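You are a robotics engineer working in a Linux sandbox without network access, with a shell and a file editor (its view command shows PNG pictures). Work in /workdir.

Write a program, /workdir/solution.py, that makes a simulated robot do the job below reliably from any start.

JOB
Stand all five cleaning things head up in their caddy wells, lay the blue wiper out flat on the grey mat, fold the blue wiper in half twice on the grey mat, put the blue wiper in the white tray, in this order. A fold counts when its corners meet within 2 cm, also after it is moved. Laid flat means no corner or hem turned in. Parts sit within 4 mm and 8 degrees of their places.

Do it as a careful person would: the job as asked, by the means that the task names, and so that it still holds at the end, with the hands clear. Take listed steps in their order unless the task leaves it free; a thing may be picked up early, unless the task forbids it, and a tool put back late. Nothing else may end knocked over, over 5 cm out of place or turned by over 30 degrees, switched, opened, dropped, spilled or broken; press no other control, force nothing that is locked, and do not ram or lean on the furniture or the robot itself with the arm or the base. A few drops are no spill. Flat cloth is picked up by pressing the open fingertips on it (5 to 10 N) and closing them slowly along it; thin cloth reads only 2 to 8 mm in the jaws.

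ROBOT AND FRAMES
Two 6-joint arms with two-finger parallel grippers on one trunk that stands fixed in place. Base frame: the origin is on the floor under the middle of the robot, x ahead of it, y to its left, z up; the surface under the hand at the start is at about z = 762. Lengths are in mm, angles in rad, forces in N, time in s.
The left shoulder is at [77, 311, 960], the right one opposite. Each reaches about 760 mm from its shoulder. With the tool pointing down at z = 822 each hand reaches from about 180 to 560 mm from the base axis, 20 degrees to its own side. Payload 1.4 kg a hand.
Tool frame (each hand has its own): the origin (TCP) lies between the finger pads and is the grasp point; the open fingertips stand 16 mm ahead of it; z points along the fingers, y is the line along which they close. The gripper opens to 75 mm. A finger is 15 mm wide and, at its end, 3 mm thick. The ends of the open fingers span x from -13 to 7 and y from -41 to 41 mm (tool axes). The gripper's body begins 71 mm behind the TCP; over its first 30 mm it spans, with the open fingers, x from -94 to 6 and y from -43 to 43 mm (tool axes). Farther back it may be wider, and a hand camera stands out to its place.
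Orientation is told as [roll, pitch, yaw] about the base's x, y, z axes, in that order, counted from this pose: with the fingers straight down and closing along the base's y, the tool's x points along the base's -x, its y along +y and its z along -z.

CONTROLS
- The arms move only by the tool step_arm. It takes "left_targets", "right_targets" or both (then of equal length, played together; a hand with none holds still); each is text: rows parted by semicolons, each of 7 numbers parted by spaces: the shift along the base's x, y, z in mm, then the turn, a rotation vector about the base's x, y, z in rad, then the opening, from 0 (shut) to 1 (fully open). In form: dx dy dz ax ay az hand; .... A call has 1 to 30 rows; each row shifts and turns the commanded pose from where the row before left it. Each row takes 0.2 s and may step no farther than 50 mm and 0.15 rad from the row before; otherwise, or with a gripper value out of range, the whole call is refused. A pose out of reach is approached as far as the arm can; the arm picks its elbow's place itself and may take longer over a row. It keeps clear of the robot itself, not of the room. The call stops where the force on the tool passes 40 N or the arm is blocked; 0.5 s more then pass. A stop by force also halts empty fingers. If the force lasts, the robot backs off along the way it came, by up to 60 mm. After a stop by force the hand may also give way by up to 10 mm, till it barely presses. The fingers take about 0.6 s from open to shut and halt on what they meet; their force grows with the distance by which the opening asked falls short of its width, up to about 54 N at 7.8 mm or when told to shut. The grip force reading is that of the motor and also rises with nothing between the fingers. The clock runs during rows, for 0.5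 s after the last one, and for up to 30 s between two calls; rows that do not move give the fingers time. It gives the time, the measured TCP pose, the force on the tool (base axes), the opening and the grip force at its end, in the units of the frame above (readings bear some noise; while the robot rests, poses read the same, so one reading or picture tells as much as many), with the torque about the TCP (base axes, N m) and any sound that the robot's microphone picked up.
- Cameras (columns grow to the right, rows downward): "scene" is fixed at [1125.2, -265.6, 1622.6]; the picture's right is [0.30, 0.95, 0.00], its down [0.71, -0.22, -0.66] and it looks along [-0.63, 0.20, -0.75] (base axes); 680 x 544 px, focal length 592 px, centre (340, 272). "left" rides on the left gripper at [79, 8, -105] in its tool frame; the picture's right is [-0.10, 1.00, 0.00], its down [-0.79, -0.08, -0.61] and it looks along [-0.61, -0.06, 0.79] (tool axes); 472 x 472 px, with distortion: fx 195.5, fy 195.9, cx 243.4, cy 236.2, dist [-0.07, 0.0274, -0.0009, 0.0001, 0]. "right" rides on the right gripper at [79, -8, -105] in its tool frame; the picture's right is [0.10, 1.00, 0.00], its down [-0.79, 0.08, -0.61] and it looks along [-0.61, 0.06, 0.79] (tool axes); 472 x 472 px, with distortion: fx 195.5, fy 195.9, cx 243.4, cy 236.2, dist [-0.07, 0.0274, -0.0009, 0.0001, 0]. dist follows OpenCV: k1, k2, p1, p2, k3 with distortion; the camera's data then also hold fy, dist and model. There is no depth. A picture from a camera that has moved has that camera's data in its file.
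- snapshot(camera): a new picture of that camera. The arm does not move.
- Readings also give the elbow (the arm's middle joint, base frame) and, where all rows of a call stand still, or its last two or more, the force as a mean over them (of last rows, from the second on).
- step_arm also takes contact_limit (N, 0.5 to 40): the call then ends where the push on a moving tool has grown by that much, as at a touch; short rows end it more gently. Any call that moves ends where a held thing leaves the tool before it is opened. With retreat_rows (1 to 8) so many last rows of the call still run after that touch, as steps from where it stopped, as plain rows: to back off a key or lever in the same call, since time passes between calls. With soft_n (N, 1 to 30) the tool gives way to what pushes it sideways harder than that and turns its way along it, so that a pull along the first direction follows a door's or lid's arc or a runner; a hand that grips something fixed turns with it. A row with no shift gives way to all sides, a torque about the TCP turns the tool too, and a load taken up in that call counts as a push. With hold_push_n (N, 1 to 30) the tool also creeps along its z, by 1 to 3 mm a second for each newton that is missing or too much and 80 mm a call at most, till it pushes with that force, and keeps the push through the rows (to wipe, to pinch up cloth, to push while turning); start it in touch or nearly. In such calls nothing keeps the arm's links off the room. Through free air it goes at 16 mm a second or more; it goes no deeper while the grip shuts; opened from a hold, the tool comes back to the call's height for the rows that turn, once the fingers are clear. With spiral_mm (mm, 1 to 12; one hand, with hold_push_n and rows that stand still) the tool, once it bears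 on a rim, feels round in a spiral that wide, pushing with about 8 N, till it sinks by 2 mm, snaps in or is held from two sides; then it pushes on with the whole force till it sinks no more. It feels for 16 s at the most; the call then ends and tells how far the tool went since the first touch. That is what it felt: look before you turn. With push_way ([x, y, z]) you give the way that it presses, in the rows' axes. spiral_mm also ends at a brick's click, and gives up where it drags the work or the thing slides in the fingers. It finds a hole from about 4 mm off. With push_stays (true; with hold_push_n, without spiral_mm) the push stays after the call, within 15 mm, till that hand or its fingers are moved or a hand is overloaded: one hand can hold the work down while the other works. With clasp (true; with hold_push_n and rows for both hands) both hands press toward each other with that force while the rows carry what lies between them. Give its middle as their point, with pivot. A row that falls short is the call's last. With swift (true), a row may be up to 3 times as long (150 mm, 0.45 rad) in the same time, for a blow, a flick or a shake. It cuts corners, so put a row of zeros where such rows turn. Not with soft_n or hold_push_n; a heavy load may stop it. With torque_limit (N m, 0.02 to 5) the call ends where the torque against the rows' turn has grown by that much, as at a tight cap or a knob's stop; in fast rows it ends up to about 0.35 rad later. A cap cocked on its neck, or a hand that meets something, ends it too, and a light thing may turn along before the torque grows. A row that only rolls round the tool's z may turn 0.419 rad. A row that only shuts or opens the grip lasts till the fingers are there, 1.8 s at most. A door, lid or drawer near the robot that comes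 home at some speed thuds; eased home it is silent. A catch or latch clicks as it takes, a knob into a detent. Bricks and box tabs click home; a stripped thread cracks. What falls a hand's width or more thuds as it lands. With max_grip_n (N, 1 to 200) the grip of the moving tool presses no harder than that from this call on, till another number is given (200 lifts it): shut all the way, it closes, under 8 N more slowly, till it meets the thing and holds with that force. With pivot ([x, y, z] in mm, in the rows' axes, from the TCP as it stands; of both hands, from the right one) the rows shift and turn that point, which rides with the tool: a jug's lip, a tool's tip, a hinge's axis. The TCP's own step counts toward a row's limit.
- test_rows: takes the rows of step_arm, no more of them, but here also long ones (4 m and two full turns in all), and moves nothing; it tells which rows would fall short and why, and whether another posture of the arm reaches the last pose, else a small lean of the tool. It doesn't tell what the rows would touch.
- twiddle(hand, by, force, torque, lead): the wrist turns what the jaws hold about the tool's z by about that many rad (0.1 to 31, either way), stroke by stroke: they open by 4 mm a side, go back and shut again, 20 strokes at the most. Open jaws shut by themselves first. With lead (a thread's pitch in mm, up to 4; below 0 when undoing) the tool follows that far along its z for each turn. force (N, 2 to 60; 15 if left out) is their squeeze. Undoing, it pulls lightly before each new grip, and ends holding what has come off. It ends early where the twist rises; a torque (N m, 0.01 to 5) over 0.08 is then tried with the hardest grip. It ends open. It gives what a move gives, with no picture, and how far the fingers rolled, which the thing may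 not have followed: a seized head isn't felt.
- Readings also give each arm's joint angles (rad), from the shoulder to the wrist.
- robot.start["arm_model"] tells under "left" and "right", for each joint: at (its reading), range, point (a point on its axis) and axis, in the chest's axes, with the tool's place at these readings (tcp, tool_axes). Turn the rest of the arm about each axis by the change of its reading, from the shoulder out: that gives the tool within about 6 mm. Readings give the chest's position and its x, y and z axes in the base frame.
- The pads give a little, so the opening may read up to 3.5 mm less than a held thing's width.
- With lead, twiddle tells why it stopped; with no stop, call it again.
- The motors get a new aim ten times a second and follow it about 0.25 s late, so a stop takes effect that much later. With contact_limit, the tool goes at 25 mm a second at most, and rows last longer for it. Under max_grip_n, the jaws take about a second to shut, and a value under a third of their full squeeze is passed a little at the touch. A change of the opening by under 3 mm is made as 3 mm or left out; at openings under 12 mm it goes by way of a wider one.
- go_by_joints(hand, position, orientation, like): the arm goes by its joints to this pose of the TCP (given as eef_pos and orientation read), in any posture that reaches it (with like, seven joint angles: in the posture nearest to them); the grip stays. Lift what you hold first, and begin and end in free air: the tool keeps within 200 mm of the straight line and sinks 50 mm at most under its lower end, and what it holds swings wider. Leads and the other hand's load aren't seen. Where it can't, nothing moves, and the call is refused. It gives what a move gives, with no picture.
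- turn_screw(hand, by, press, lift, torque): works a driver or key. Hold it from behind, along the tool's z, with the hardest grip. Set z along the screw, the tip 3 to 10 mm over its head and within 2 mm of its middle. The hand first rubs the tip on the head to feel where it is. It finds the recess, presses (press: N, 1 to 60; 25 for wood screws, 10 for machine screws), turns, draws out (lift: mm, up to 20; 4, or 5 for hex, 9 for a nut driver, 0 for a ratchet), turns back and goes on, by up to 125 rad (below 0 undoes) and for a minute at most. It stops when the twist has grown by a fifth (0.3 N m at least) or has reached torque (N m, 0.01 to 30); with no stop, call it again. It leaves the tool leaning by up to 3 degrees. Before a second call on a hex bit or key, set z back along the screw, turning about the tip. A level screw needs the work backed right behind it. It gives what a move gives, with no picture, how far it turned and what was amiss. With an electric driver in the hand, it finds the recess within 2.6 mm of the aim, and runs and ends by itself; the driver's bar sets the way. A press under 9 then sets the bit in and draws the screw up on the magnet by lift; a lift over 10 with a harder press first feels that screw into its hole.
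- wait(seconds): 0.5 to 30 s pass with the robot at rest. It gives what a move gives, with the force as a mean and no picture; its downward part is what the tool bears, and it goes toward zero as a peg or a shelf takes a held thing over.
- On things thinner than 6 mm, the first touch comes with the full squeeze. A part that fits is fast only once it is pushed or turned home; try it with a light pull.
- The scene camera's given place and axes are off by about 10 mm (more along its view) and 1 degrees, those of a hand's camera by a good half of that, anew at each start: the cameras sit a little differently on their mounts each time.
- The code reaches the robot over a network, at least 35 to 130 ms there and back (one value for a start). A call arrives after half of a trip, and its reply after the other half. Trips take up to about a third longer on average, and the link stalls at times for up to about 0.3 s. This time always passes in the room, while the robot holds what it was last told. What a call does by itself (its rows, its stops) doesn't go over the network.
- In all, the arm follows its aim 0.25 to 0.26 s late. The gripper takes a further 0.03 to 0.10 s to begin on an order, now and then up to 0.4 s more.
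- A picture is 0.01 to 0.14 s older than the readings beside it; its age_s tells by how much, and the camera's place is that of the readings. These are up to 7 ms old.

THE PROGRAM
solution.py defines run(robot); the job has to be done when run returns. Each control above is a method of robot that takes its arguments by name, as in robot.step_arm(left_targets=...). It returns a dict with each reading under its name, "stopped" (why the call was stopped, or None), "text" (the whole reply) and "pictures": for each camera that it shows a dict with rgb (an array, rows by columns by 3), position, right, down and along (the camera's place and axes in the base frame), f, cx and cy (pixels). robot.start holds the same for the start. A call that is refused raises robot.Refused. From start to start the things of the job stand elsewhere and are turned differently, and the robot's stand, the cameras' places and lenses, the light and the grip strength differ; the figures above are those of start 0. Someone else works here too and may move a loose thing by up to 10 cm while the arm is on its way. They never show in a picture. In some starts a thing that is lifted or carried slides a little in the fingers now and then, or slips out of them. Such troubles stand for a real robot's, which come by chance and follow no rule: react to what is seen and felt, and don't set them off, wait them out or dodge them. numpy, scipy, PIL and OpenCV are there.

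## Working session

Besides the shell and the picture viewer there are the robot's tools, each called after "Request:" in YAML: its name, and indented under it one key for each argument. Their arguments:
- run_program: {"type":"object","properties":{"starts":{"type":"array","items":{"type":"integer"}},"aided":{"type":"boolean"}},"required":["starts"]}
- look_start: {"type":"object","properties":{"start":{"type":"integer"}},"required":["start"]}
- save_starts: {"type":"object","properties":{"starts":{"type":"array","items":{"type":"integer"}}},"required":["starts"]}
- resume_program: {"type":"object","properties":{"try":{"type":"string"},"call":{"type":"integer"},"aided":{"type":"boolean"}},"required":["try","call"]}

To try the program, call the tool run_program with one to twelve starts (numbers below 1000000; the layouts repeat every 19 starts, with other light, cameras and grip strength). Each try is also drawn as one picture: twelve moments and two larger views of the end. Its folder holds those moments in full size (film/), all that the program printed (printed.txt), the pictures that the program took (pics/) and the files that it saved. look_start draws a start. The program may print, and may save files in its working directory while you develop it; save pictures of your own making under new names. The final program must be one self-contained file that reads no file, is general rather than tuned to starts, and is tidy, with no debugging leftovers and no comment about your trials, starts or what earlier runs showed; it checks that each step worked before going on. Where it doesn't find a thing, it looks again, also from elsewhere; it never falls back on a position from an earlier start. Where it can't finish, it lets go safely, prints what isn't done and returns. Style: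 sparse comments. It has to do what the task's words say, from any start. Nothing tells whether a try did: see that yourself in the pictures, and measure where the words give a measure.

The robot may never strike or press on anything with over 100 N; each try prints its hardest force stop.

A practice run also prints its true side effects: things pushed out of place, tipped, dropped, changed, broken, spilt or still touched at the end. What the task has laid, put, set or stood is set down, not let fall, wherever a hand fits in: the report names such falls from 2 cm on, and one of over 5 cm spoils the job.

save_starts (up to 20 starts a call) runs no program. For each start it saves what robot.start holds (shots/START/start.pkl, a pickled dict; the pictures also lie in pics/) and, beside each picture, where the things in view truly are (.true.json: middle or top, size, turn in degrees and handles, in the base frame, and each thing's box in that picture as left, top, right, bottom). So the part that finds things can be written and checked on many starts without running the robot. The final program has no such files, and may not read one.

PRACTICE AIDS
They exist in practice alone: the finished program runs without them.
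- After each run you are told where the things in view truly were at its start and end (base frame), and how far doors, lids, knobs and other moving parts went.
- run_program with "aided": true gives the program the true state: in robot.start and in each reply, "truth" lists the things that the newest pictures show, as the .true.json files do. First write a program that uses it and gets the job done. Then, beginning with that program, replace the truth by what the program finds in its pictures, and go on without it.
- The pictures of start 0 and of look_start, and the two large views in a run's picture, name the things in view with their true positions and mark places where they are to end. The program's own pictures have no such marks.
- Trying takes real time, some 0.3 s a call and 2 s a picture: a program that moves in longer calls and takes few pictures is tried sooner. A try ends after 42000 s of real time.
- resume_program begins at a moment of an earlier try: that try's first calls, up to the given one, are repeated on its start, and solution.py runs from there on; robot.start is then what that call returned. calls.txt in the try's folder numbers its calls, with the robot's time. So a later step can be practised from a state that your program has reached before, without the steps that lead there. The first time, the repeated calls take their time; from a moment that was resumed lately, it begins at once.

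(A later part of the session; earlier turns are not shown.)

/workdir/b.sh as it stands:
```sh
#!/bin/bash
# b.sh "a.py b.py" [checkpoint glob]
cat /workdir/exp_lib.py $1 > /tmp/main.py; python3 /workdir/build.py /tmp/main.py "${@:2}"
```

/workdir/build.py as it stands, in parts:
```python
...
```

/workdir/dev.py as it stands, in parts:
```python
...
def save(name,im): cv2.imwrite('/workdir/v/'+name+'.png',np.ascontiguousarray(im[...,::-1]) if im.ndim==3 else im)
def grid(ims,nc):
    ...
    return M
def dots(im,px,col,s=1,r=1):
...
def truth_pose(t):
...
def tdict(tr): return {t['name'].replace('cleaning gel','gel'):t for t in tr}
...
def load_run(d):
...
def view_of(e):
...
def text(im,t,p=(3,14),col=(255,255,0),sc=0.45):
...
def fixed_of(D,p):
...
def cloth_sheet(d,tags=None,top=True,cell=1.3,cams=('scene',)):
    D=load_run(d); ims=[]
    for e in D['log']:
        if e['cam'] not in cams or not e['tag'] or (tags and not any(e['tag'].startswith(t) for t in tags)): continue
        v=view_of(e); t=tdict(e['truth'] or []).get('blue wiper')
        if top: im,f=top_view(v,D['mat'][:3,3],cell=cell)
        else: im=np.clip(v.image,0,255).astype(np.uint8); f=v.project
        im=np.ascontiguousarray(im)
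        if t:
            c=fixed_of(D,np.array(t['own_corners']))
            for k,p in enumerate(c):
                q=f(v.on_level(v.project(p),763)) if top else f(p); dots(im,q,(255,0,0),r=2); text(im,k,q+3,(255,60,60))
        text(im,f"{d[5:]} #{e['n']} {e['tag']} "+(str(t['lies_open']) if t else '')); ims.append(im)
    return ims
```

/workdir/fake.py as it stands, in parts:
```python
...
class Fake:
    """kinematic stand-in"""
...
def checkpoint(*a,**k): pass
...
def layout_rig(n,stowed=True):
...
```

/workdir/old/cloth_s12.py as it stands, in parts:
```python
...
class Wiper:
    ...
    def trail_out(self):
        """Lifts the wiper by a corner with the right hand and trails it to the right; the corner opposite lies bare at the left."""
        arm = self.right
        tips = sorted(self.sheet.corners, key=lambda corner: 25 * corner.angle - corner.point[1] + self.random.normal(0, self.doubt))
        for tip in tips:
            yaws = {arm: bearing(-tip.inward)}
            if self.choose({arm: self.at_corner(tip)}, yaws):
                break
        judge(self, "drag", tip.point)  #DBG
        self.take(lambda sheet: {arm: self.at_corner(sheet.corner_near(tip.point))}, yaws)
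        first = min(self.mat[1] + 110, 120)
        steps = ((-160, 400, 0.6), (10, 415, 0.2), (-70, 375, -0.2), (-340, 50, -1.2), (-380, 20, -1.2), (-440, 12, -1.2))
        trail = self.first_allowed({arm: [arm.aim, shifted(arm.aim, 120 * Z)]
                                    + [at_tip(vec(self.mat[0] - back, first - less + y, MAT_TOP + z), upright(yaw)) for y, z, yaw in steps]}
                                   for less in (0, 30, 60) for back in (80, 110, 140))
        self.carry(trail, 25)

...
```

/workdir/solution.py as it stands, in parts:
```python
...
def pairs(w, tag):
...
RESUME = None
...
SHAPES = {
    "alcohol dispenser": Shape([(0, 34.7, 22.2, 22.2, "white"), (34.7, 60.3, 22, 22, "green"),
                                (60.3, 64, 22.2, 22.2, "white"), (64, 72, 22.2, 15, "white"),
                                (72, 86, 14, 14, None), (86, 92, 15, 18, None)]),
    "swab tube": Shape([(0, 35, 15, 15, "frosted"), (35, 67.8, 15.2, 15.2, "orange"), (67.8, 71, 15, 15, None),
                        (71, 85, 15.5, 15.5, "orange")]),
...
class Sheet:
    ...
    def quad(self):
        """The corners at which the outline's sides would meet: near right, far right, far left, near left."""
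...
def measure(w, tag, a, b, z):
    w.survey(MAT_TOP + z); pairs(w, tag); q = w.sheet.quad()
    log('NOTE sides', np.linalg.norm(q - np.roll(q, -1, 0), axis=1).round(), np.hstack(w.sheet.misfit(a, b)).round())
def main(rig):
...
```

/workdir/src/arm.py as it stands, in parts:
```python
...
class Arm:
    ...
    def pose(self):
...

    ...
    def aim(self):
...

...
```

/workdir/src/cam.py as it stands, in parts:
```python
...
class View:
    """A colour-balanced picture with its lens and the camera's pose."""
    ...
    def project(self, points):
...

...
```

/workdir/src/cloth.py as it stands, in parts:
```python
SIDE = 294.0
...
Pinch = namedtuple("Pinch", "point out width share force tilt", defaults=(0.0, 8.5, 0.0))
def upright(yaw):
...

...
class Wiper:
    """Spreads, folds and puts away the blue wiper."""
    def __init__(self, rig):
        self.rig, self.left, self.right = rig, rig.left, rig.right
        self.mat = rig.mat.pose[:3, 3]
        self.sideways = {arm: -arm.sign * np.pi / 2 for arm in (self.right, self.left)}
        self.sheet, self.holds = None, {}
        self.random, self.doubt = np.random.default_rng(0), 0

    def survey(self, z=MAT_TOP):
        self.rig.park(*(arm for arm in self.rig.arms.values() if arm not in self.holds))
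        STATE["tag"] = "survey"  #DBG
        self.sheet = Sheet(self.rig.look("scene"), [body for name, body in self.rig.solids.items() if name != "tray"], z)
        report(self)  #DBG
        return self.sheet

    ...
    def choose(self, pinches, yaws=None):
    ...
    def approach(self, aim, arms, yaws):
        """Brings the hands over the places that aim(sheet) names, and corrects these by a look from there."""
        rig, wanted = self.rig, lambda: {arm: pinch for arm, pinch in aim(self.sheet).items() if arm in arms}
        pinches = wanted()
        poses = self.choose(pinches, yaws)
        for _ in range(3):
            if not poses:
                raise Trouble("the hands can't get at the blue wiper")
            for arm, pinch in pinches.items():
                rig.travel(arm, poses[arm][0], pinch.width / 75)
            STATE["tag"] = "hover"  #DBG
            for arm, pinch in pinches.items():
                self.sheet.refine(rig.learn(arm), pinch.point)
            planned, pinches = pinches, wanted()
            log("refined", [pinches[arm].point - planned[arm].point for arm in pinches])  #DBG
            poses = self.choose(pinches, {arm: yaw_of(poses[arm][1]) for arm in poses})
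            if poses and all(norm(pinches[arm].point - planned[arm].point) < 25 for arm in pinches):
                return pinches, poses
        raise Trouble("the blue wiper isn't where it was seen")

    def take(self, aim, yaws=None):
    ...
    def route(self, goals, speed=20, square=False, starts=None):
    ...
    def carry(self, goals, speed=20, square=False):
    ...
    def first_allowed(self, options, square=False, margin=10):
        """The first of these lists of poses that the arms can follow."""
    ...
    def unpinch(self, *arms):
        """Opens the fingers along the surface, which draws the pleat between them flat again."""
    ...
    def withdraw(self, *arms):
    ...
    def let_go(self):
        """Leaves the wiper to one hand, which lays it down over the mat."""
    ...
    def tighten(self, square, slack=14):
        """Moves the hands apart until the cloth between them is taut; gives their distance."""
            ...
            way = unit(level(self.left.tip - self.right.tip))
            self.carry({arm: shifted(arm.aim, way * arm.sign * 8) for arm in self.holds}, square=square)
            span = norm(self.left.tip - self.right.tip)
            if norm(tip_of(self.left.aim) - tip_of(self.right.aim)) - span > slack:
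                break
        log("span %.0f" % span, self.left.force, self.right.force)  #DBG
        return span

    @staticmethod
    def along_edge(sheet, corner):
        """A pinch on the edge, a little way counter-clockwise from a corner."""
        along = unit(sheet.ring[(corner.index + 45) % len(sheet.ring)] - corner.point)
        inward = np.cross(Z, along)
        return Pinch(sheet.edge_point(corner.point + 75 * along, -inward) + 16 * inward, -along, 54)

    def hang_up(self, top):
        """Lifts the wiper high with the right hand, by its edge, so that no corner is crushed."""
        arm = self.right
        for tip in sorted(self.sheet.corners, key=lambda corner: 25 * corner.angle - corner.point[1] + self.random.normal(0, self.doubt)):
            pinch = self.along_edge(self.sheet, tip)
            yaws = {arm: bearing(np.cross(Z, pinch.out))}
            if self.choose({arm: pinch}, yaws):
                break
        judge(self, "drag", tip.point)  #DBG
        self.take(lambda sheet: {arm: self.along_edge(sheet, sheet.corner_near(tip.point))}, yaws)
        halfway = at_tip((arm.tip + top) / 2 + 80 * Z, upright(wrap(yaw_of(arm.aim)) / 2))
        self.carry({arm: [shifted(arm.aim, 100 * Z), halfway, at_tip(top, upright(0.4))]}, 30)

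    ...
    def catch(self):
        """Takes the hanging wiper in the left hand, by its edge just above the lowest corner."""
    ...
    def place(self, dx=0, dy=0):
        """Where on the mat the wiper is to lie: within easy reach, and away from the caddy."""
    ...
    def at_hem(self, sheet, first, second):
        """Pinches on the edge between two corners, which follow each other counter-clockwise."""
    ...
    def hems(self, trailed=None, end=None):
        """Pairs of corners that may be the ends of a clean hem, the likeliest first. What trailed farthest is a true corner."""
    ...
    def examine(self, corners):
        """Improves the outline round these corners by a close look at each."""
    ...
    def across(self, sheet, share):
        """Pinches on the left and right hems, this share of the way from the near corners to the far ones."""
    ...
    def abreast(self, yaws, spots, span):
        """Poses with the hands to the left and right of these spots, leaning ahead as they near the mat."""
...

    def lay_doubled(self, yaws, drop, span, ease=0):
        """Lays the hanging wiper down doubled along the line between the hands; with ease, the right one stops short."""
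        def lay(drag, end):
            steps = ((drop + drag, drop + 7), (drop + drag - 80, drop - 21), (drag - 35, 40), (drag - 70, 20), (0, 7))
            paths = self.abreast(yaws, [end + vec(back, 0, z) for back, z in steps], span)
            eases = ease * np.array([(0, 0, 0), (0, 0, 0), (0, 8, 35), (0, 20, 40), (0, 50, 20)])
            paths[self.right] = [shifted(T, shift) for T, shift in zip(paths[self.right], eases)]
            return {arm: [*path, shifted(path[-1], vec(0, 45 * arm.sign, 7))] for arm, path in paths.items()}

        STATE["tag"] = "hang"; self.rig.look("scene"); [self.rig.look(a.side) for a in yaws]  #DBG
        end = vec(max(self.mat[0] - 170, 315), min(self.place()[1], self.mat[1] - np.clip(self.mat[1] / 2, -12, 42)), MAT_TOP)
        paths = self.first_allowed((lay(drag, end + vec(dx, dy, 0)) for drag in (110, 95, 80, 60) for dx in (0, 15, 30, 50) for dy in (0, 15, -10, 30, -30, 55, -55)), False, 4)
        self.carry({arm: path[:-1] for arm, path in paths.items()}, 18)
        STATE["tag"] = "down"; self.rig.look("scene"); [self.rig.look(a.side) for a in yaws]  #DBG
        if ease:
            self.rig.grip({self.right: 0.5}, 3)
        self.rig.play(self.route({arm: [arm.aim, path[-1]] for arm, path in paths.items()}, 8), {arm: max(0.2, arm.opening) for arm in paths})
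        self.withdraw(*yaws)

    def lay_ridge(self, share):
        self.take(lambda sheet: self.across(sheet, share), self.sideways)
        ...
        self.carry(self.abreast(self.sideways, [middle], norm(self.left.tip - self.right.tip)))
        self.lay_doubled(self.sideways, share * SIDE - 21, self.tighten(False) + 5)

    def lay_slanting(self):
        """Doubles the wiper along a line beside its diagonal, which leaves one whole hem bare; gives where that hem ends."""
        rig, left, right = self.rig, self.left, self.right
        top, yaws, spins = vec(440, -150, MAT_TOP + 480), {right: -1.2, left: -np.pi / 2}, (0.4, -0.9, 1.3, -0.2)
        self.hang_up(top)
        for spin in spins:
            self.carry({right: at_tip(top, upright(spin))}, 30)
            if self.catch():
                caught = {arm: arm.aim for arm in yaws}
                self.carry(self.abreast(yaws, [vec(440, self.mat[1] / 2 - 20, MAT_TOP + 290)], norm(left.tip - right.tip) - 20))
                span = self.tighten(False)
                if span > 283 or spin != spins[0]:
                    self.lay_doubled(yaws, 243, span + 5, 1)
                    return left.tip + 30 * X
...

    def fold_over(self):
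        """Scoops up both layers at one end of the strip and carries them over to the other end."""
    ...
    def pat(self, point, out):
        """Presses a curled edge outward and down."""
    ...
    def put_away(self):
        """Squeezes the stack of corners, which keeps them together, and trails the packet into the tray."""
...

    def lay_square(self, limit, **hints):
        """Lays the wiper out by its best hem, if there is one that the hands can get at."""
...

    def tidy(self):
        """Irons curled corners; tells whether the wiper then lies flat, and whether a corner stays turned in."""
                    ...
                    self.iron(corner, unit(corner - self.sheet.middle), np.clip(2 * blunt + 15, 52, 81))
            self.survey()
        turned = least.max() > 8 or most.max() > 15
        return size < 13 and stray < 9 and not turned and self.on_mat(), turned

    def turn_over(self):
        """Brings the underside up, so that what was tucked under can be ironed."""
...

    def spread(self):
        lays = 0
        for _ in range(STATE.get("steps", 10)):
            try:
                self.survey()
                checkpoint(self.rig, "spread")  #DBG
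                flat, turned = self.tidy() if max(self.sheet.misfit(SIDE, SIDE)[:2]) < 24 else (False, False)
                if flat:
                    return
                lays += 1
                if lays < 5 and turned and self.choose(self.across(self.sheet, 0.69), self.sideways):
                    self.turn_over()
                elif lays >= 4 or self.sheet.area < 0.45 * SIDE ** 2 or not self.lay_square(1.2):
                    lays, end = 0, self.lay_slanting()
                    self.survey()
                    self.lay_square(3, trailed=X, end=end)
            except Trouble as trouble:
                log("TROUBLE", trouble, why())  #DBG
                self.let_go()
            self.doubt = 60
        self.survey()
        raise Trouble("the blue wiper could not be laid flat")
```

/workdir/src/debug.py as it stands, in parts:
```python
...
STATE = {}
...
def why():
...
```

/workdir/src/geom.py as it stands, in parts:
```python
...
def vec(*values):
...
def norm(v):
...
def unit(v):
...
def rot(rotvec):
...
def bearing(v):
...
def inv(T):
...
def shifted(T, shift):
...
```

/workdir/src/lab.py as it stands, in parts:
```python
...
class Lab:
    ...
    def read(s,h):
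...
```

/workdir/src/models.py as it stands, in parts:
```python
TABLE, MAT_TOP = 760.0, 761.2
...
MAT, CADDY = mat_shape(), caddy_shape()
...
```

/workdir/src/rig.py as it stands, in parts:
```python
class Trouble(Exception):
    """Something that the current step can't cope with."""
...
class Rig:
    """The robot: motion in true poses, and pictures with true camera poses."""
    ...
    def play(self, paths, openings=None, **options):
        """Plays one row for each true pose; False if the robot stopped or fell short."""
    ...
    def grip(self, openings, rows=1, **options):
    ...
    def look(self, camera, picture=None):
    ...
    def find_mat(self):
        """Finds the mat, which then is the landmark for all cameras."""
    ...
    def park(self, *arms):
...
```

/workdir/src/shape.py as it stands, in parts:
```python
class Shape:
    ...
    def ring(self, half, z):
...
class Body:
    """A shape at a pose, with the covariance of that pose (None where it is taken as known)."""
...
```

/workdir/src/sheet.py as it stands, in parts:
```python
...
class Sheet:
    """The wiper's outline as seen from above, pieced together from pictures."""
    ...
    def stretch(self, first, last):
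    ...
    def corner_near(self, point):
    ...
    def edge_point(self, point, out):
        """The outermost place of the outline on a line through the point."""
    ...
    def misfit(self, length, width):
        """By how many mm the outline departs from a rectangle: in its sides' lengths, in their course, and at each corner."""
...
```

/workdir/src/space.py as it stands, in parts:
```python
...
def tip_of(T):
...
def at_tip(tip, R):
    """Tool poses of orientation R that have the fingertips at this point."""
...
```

View /workdir/v/a.png

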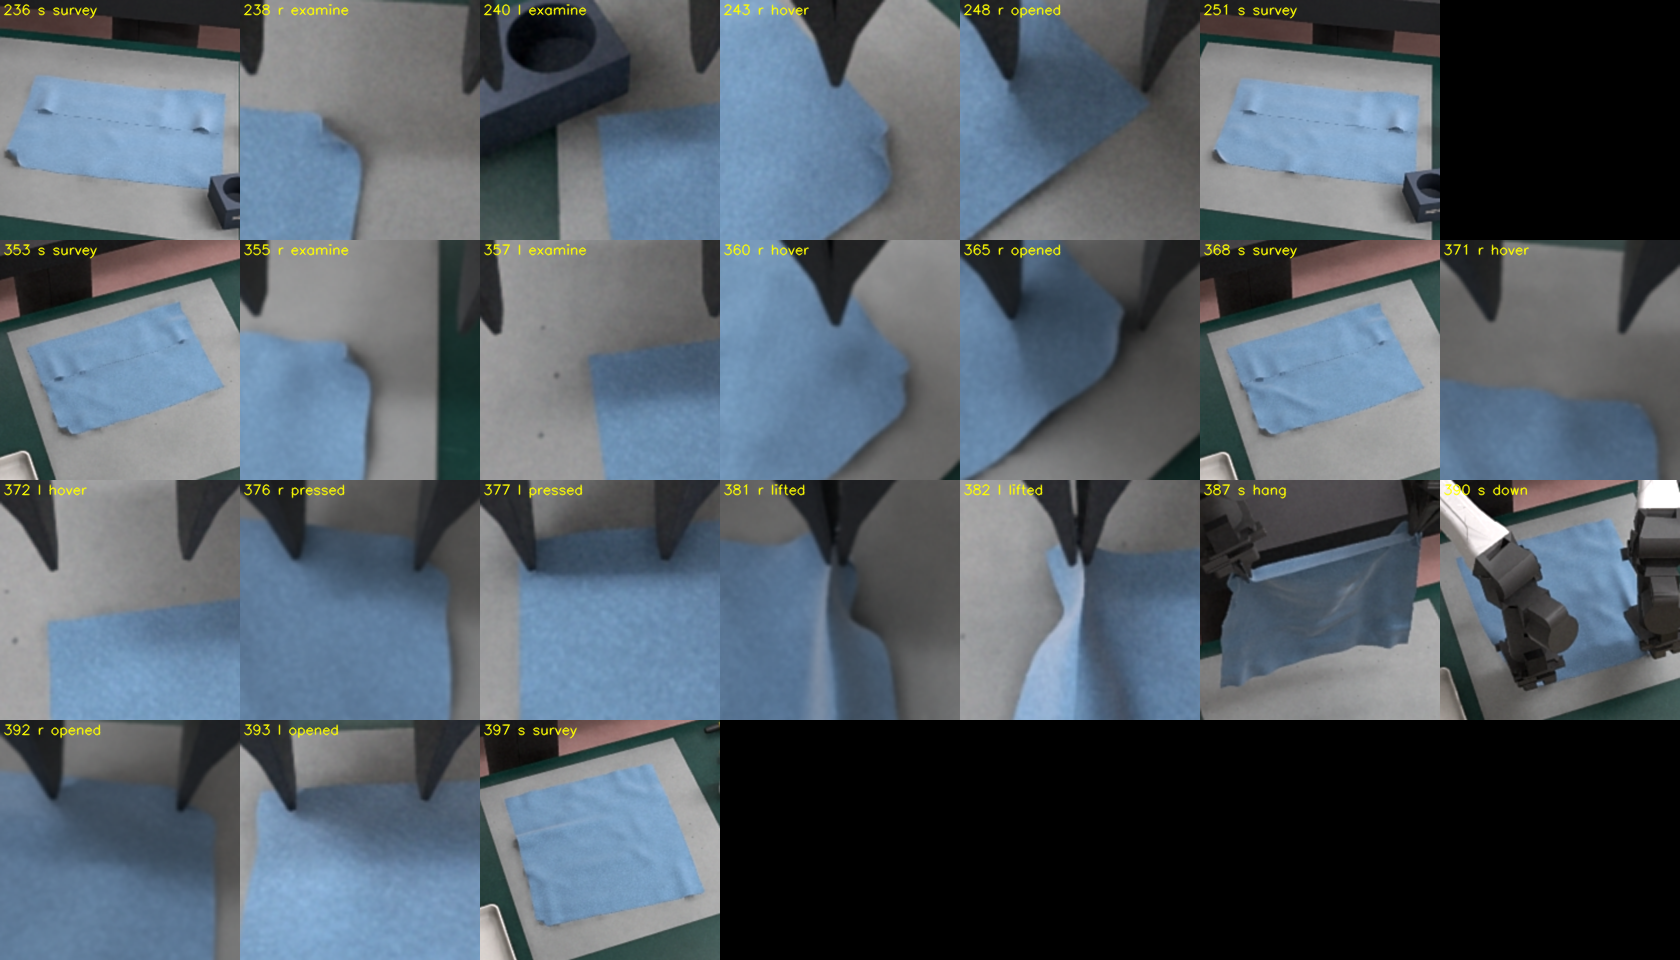

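```bash
cd /workdir; rm -f v/a.png; cat > sc.py <<'EOF'
exec(open('dev.py').read())
# sc.py run:k ... : the k-th catch of each run: 3 views, scene, before and after closing, stretched, laid
ims=[]; S=215
for a in sys.argv[1:]:
    run,k=a.split(':'); D=load_run('runs/'+run.replace('_','_start')); L=D['log']
    air=[i for i,e in enumerate(L) if e['tag']=='air']; es=[L[i] for i in air[7*int(k):7*int(k)+7]]; last=air[7*int(k)+6]
    es=[es[i] for i in (0,1,3,4,5)]+[e for e in L[last+1:last+8] if e['cam']=='scene' and e['tag']!='air'][:3]
    for e in es:
        v=view_of(e); w=tdict(e['truth'] or []).get('blue wiper'); P=v.project(fixed_of(D,np.array(w['own_corners']))) if w else np.array([[300,200]])
        if e['cam']=='scene': c=((P.max(0)+P.min(0))/2).astype(int); h=int(np.clip(np.abs(P-c).max()+16,60,150))
        else: c=v.project(tip_of(e['tools'][e['cam']])).astype(int)-[0,40]; h=120
        c=np.clip(c,h,[v.width-h,v.height-h]); im=cv2.resize(np.clip(v.image[c[1]-h:c[1]+h,c[0]-h:c[0]+h]*1.2,0,255).astype(np.uint8),(S,S),interpolation=cv2.INTER_CUBIC)
        Q=(P-c+h)*S/2/h
        if e['cam']!='scene': im=np.ascontiguousarray(im[::-1,::-1]); Q=S-Q
        for j,q in enumerate(Q): dots(im,q,(255,0,0),r=2); text(im,j,np.clip(q+3,-99,999),(255,60,60))
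        text(im,f"{run[4:]} #{e['n']} {e['tag']}"); ims.append(im)
    ims+=[ims[0]*0]*(-len(ims)%8)
save('a',grid(ims,8))
EOF
python3 sc.py 056_2:0 056_8:0 056_8:1 056_0:0 056_3:0 056_12:0
```

```text
(no output)
```

View /workdir/v/a.png

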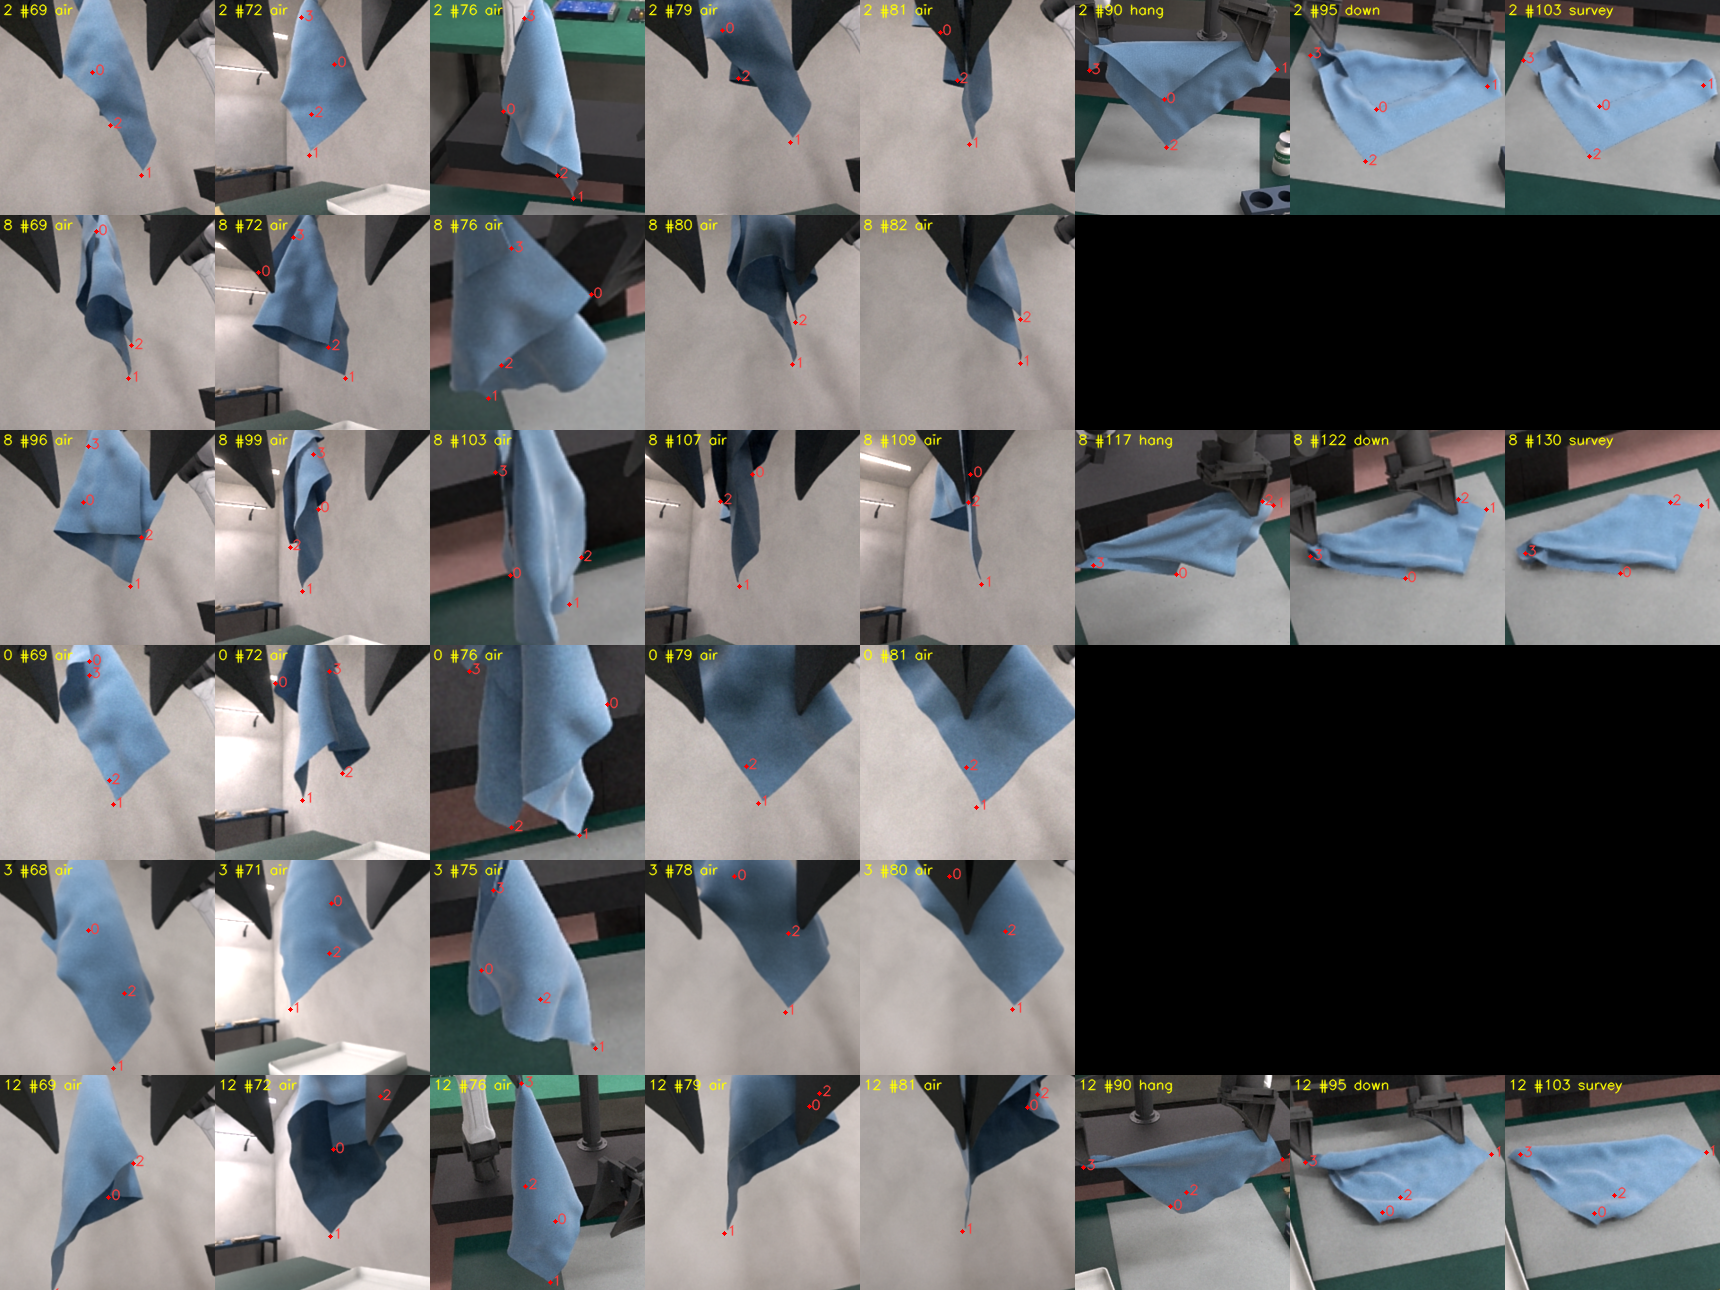

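```bash
cd /workdir; cat > ed.py <<'EOF'
import re
class Ed:
    def __init__(s,f): s.f='/workdir/src/'+f; s.s=open(s.f).read()
    def sub(s,a,b):
        assert s.s.count(a)==1,(s.s.count(a),a); s.s=s.s.replace(a,b)
    def method(s,name,new):
        m=re.search(r'(    @staticmethod\n)?    def %s\(.*?(?=\n    def |\n    @|\n\n\n|\Z)'%name,s.s,re.S); assert m,name
        rest=s.s[m.end():]; s.s=s.s[:m.start()]+(new.rstrip('\n')+('' if rest.startswith('\n\n') else '\n') if new else '')+(rest if new else rest[1:])
    def save(s): open(s.f,'w').write(s.s)
EOF
python3 - <<'EOF'
from ed import Ed
e=Ed('cloth.py')
e.sub('''        self.rig.park(*(arm for arm in self.rig.arms.values() if arm not in self.holds))
''','''        self.rig.park()
''')
e.sub('''        pinches = wanted()
        poses = self.choose(pinches, yaws)
        for _''','''        for arm in rig.arms.values():
            if arm not in arms and arm not in self.holds:
                rig.park(arm)
        pinches = wanted()
        poses = self.choose(pinches, yaws)
        for _''')
e.method('along_edge','''    @staticmethod
    def along_edge(sheet, corner, turn):
        """A pinch on the edge, a little way counter-clockwise from a corner."""
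        along = unit(sheet.ring[(corner.index + 45) % len(sheet.ring)] - corner.point)
        inward = np.cross(Z, along)
        return Pinch(sheet.edge_point(corner.point + 75 * along, -inward) + (16 + 18 * abs(turn)) * inward, rot(turn * Z) @ -along, 54)
''')
e.sub('''        for tip in sorted(self.sheet.corners, key=lambda corner: 25 * corner.angle - corner.point[1] + self.random.normal(0, self.doubt)):
            pinch = self.along_edge(self.sheet, tip)
            yaws = {arm: bearing(np.cross(Z, pinch.out))}
            if self.choose({arm: pinch}, yaws):
                break
''','''        tips = sorted(self.sheet.corners, key=lambda corner: 25 * corner.angle - corner.point[1] + self.random.normal(0, self.doubt))
        for tip, turn in itertools.product(tips, (0, -0.2, 0.2, -0.4, 0.4, -0.6, -0.8)):
            # The broad sides of the fingers face away from the heap, or they would clamp its folds.
            yaws = {arm: bearing(np.cross(Z, self.along_edge(self.sheet, tip, turn).out))}
            if all(self.choose({arm: self.along_edge(self.sheet, tip, turn + more)}, yaws) for more in (-0.12, 0.12)):
                break
''')
e.sub("self.along_edge(sheet, sheet.corner_near(tip.point))}, yaws)","self.along_edge(sheet, sheet.corner_near(tip.point), turn)}, yaws)")
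e.sub('''        judge(self, "drag", tip.point)  #DBG''','''        judge(self, "drag%.1f" % turn, tip.point)  #DBG''')
e.method('lay_doubled','''    def lay_doubled(self, yaws, drop, slanting):
        """Draws the hanging wiper taut and lays it down doubled along the line between the hands."""
        def lay(drag, end):
            steps = ((drop + drag, drop + 7), (drop + drag - 80, drop - 21), (drag - 35, 40), (drag - 70, 20), (0, 7))
            spots = np.array([end + vec(back, 0, z) for back, z in steps])
            if slanting:
                # A corner hangs beyond each hand: the left one is trailed out sideways, the right one is kept off the mat.
                spots += [(0, 20, 0), (0, 20, 0), (0, 20, 25), (0, -5, 15), (0, -40, 3)]
            paths = self.abreast(yaws, spots, span)
            paths[self.right] = [shifted(T, slanting * z * Z) for T, z in zip(paths[self.right], (0, 0, 25, 40, 52))]
            return {arm: [*path, shifted(path[-1], vec(0, 45 * arm.sign, 7))] for arm, path in paths.items()}

        span = self.tighten(False) + 5
        STATE["tag"] = "hang"; self.rig.look("scene")  #DBG
        end = vec(max(self.mat[0] - 170, 315), min(self.place()[1], self.mat[1] - np.clip(self.mat[1] / 2, -12, 42)), MAT_TOP)
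        shifts = itertools.product((110, 95, 80, 60), (0, 15, 30, 50), (0, 15, -10, 30, -30, 55, -55))
        paths = self.first_allowed((lay(drag, end + vec(dx, dy, 0)) for drag, dx, dy in shifts), False, 4)
        self.carry({arm: path[:-1] for arm, path in paths.items()}, 18)
        STATE["tag"] = "down"; self.rig.look("scene")  #DBG
        if slanting:
            self.rig.grip({self.right: 0.5}, 4)
        self.rig.play(self.route({arm: [arm.aim, path[-1]] for arm, path in paths.items()}, 8), {arm: max(0.2, arm.opening) for arm in paths})
        self.withdraw(*yaws)
        self.doubled = True
''')
e.sub("self.lay_doubled(self.sideways, share * SIDE - 21, self.tighten(False) + 5)","self.lay_doubled(self.sideways, share * SIDE - 21, False)")
e.method('lay_slanting','''    def lay_slanting(self):
        """Doubles the wiper along a line beside its diagonal, which leaves one whole hem bare."""
        rig, left, right = self.rig, self.left, self.right
        top, yaws = vec(440, -150, MAT_TOP + 480), {right: -1.2, left: -np.pi / 2}
        self.hang_up(top)
        for spin in (-0.5, 0.5, -1.3, 1.3):
            self.carry({right: at_tip(top, upright(spin))}, 30)
            if self.catch():
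                self.carry(self.abreast(yaws, [vec(440, self.mat[1] / 2 - 20, MAT_TOP + 290)], norm(left.tip - right.tip) - 20))
                return self.lay_doubled(yaws, 243, True)
            rig.play(self.route({left: shifted(left.aim, -110 * left.aim[:3, 2])}))
        raise Trouble("the left hand doesn't catch the blue wiper")
''')
e.sub("halfway, at_tip(top, upright(0.4))]}, 30)","halfway, at_tip(top, upright(-0.5))]}, 30)")
e.method('hems','''    def hems(self):
        """Pairs of corners that may be the ends of a clean hem, the likeliest first."""
        sheet, found = self.sheet, []
        for a, b in itertools.permutations(sheet.corners, 2):
            along, edge = b.point - a.point, sheet.stretch(a.index, b.index)
            bulge = np.cross(edge - a.point, unit(along))[:, 2]
            if 230 < norm(along) < SIDE + 30 and len(edge) * sheet.CELL < 1.5 * norm(along) and abs(unit(along)[1]) > 0.4:
                cost = (abs(norm(along) - SIDE) / 40 + np.abs(np.r_[bulge[:30], bulge[-30:]]).max() / 15 + np.ptp(bulge) / 70
                        + sum(max(0, abs(corner.angle - 1.55) - 0.15) for corner in (a, b)) * 2 + 0.1 * (along[1] < 0))
                if self.doubled:
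                    # The crease lies nearest, and a true corner has trailed farthest.
                    cost += (sheet.ring[:, 0].max() - max(a.point[0], b.point[0])) / 40 + 0.5 * (along[0] < -60) + 3 * (along[1] < 0)
                found.append((cost, a.point, b.point))
        return sorted(found, key=lambda hem: hem[0])
''')
e.method('lay_square','''    def lay_square(self, limit):
        """Lays the wiper out by its best hem, if there is one that the hands can get at."""
        log("NOTE hems", [round(float(h[0]), 1) for h in self.hems()[:3]])  #DBG
        yaws = {self.right: 0.0, self.left: 0.0}
        for cost, first, second in self.hems():
            if cost < limit and self.choose(self.at_hem(self.sheet, first, second), yaws):
                judge(self, "hem", first, second)  #DBG
                self.take(lambda sheet: self.at_hem(sheet, first, second), yaws)
                self.doubled = False
                self.lay(np.sign(second[1] - first[1]), yaws, True)
                self.unpinch()
                return True
        return False
''')
e.sub("        self.sheet, self.holds = None, {}\n","        self.sheet, self.holds, self.doubled = None, {}, False\n")
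e.sub('''        self.survey()
        return self.lay_square(3, trailed=X)
''','''        self.survey()
        self.lay_square(6)
''')
e.method('spread','''    def spread(self):
        lays = 0
        for _ in range(STATE.get("steps", 10)):
            try:
                sheet = self.survey()
                checkpoint(self.rig, "spread", doubled=self.doubled)  #DBG
                flat, turned = self.tidy() if max(sheet.misfit(SIDE, SIDE)[:2]) < 24 else (False, False)
                if flat:
                    return
                lays += 1
                if lays < 6 and turned and self.choose(self.across(self.sheet, 0.69), self.sideways):
                    self.turn_over()
                elif lays > 4 or sheet.area < (0.4 if self.doubled else 0.75) * SIDE ** 2 or not self.lay_square(2.6):
                    lays = 0
                    self.lay_slanting()
            except Trouble as trouble:
                log("TROUBLE", trouble, why())  #DBG
                self.doubled &= not self.holds
                self.let_go()
            self.doubt = 40
        self.survey()
        raise Trouble("the blue wiper could not be laid flat")
''')
e.save()
EOF
cat > /tmp/t2.py <<'EOF'
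exec(open('fake.py').read())
STATE['tag']=''
log=lambda *a:None
for n in range(19):
    rig=layout_rig(n,True); w=Wiper(rig); rig.park(); rig.robot.taut=335
    v=View(rig.robot.start['pictures']['scene']); r2=Rig(Fake(rig.robot.start)); 
    r2.robot.snapshot=lambda camera: dict(pictures=rig.robot.start['pictures']); r2.find_mat()
    v=r2.look('scene'); v.pose=rig.mat.pose@inv(r2.mat.pose)@v.pose; w.sheet=Sheet(v)
    C=np.array(rig.T['blue wiper']['own_corners'])
    def judge(w,what,p): d=np.linalg.norm((C-p)[:,:2],axis=1); print(n,what,d.argmin(),d.min().round(),end=' ')
    own_corners=lambda rig: np.zeros((4,3))
    w.lowest=lambda views,g: (rig.right.tip-300*Z,0); w.section=lambda v,p:(p,75,-1.5)
    try: w.lay_slanting(); print('ok',end='; ')
    except Trouble as t: print(t,why())
print()
for run,ns in (('056_start0',(121,176,224,273,368)),('056_start2',(103,151,251)),('056_start8',(130,270,368)),('056_start12',(103,154)),('056_start15',(102,)),('056_start11',(127,)),('055_start9',(102,)),('055_start7',(101,))):
    D=load_run('runs/'+run)
    for n in ns:
        e=next(e for e in D['log'] if e['n']==n); w.sheet=Sheet(view_of(e),[Body(CADDY,truth_pose(tdict(D['start']['truth'])['cleaning caddy']))]); w.doubled=True
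        C=fixed_of(D,np.array(tdict(e['truth'])['blue wiper']['own_corners']))
        print(run,n,[(round(float(c),1),[(int(d.argmin()),int(d.min())) for d in np.linalg.norm((np.array([a,b])[:,None]-C)[...,:2],axis=2)]) for c,a,b in w.hems()[:2]])
EOF
python3 /tmp/t2.py
```

```text
0 drag-0.2 3 1.0 ok; 1 drag-0.2 3 3.0 ok; 2 drag0.0 3 7.0 ok; 3 drag0.0 3 4.0 ok; 4 drag0.0 3 26.0 ok; 5 drag0.0 3 0.0 ok; 6 drag0.0 3 20.0 ok; 7 drag0.0 3 30.0 ok; 8 drag0.0 3 5.0 ok; 9 drag0.0 3 4.0 ok; 10 drag0.0 3 30.0 ok; 11 drag-0.8 3 28.0 ok; 12 drag-0.4 3 2.0 ok; 13 drag0.0 3 12.0 ok; 14 drag0.0 3 4.0 ok; 15 drag0.0 3 5.0 ok; 16 drag-0.8 0 7.0 ok; 17 drag0.0 3 7.0 ok; 18 drag0.0 3 36.0 ok; 
056_start0 121 [(1.6, [(3, 20), (2, 1)]), (1.9, [(2, 1), (1, 19)])]
056_start0 176 [(1.3, [(1, 0), (0, 2)]), (1.9, [(2, 13), (1, 0)])]
056_start0 224 [(8.8, [(1, 86), (0, 71)]), (9.1, [(1, 86), (0, 1)])]
056_start0 273 [(4.2, [(1, 1), (0, 2)]), (4.6, [(2, 14), (3, 3)])]
056_start0 368 [(1.3, [(1, 4), (2, 1)]), (6.9, [(1, 4), (3, 137)])]
056_start2 103 [(1.6, [(3, 1), (2, 0)]), (3.3, [(2, 0), (1, 30)])]
056_start2 151 [(1.1, [(0, 1), (3, 2)]), (6.8, [(0, 1), (3, 133)])]
056_start2 251 [(3.0, [(1, 20), (2, 11)]), (3.7, [(1, 14), (2, 11)])]
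056_start8 130 [(3.0, [(3, 19), (0, 91)])]
056_start8 270 [(1.2, [(0, 2), (1, 1)]), (11.5, [(1, 1), (3, 80)])]
056_start8 368 [(2.3, [(3, 11), (2, 1)]), (8.6, [(1, 87), (0, 85)])]
056_start12 103 [(3.2, [(3, 25), (0, 24)]), (3.4, [(0, 24), (1, 1)])]
056_start12 154 [(1.5, [(0, 3), (3, 10)]), (6.8, [(0, 3), (3, 95)])]
056_start15 102 [(1.9, [(0, 3), (1, 4)]), (4.4, [(3, 1), (2, 2)])]
056_start11 127 [(1.9, [(2, 39), (1, 2)]), (2.0, [(1, 2), (0, 9)])]
055_start9 102 [(1.4, [(0, 3), (1, 3)]), (7.3, [(0, 3), (1, 113)])]
055_start7 101 [(2.4, [(0, 7), (1, 1)]), (5.9, [(3, 77), (0, 7)])]
```

```bash
cd /workdir; python3 - <<'EOF'
from ed import Ed
e=Ed('cloth.py')
e.sub("0.5 * (along[0] < -60)","0.8 * (along[0] > 30)")
e.save()
EOF
cat > exp_c.py <<'EOF'
def measure(w, tag, a, b, z):
    w.survey(MAT_TOP + z); pairs(w, tag); q = w.sheet.quad()
    log('NOTE sides', np.linalg.norm(q - np.roll(q, -1, 0), axis=1).round(), np.hstack(w.sheet.misfit(a, b)).round())
def main(rig):
    STATE['steps'] = 4
    if not RESUME:
        for k in SHAPES:
            if rig.solids[k].pose[1, 3] > rig.mat.pose[1, 3] + 330: rig.solids.pop(k)
    w = Wiper(rig); w.spread(); checkpoint(rig, 'flat')
    w.lay_ridge(0.5); measure(w, 'half', SIDE, SIDE / 2, 2); checkpoint(rig, 'half')
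    w.fold_over(); measure(w, 'quarter', SIDE / 2, SIDE / 2, 4); checkpoint(rig, 'quarter')
    q = w.sheet.quad(); w.examine(q[1:2]); w.pat(q[1] + vec(-22, 20, 0), -Y); measure(w, 'patted', SIDE / 2, SIDE / 2, 4); checkpoint(rig, 'patted')
    w.put_away(); w.survey(MAT_TOP + 6); pairs(w, 'tray')
EOF
sed -i '/if not RESUME:/,+2d' exp_c.py; ./b.sh exp_c.py; python3 -c "import ast;ast.parse(open('solution.py').read())"
```

```text
(no output)
```

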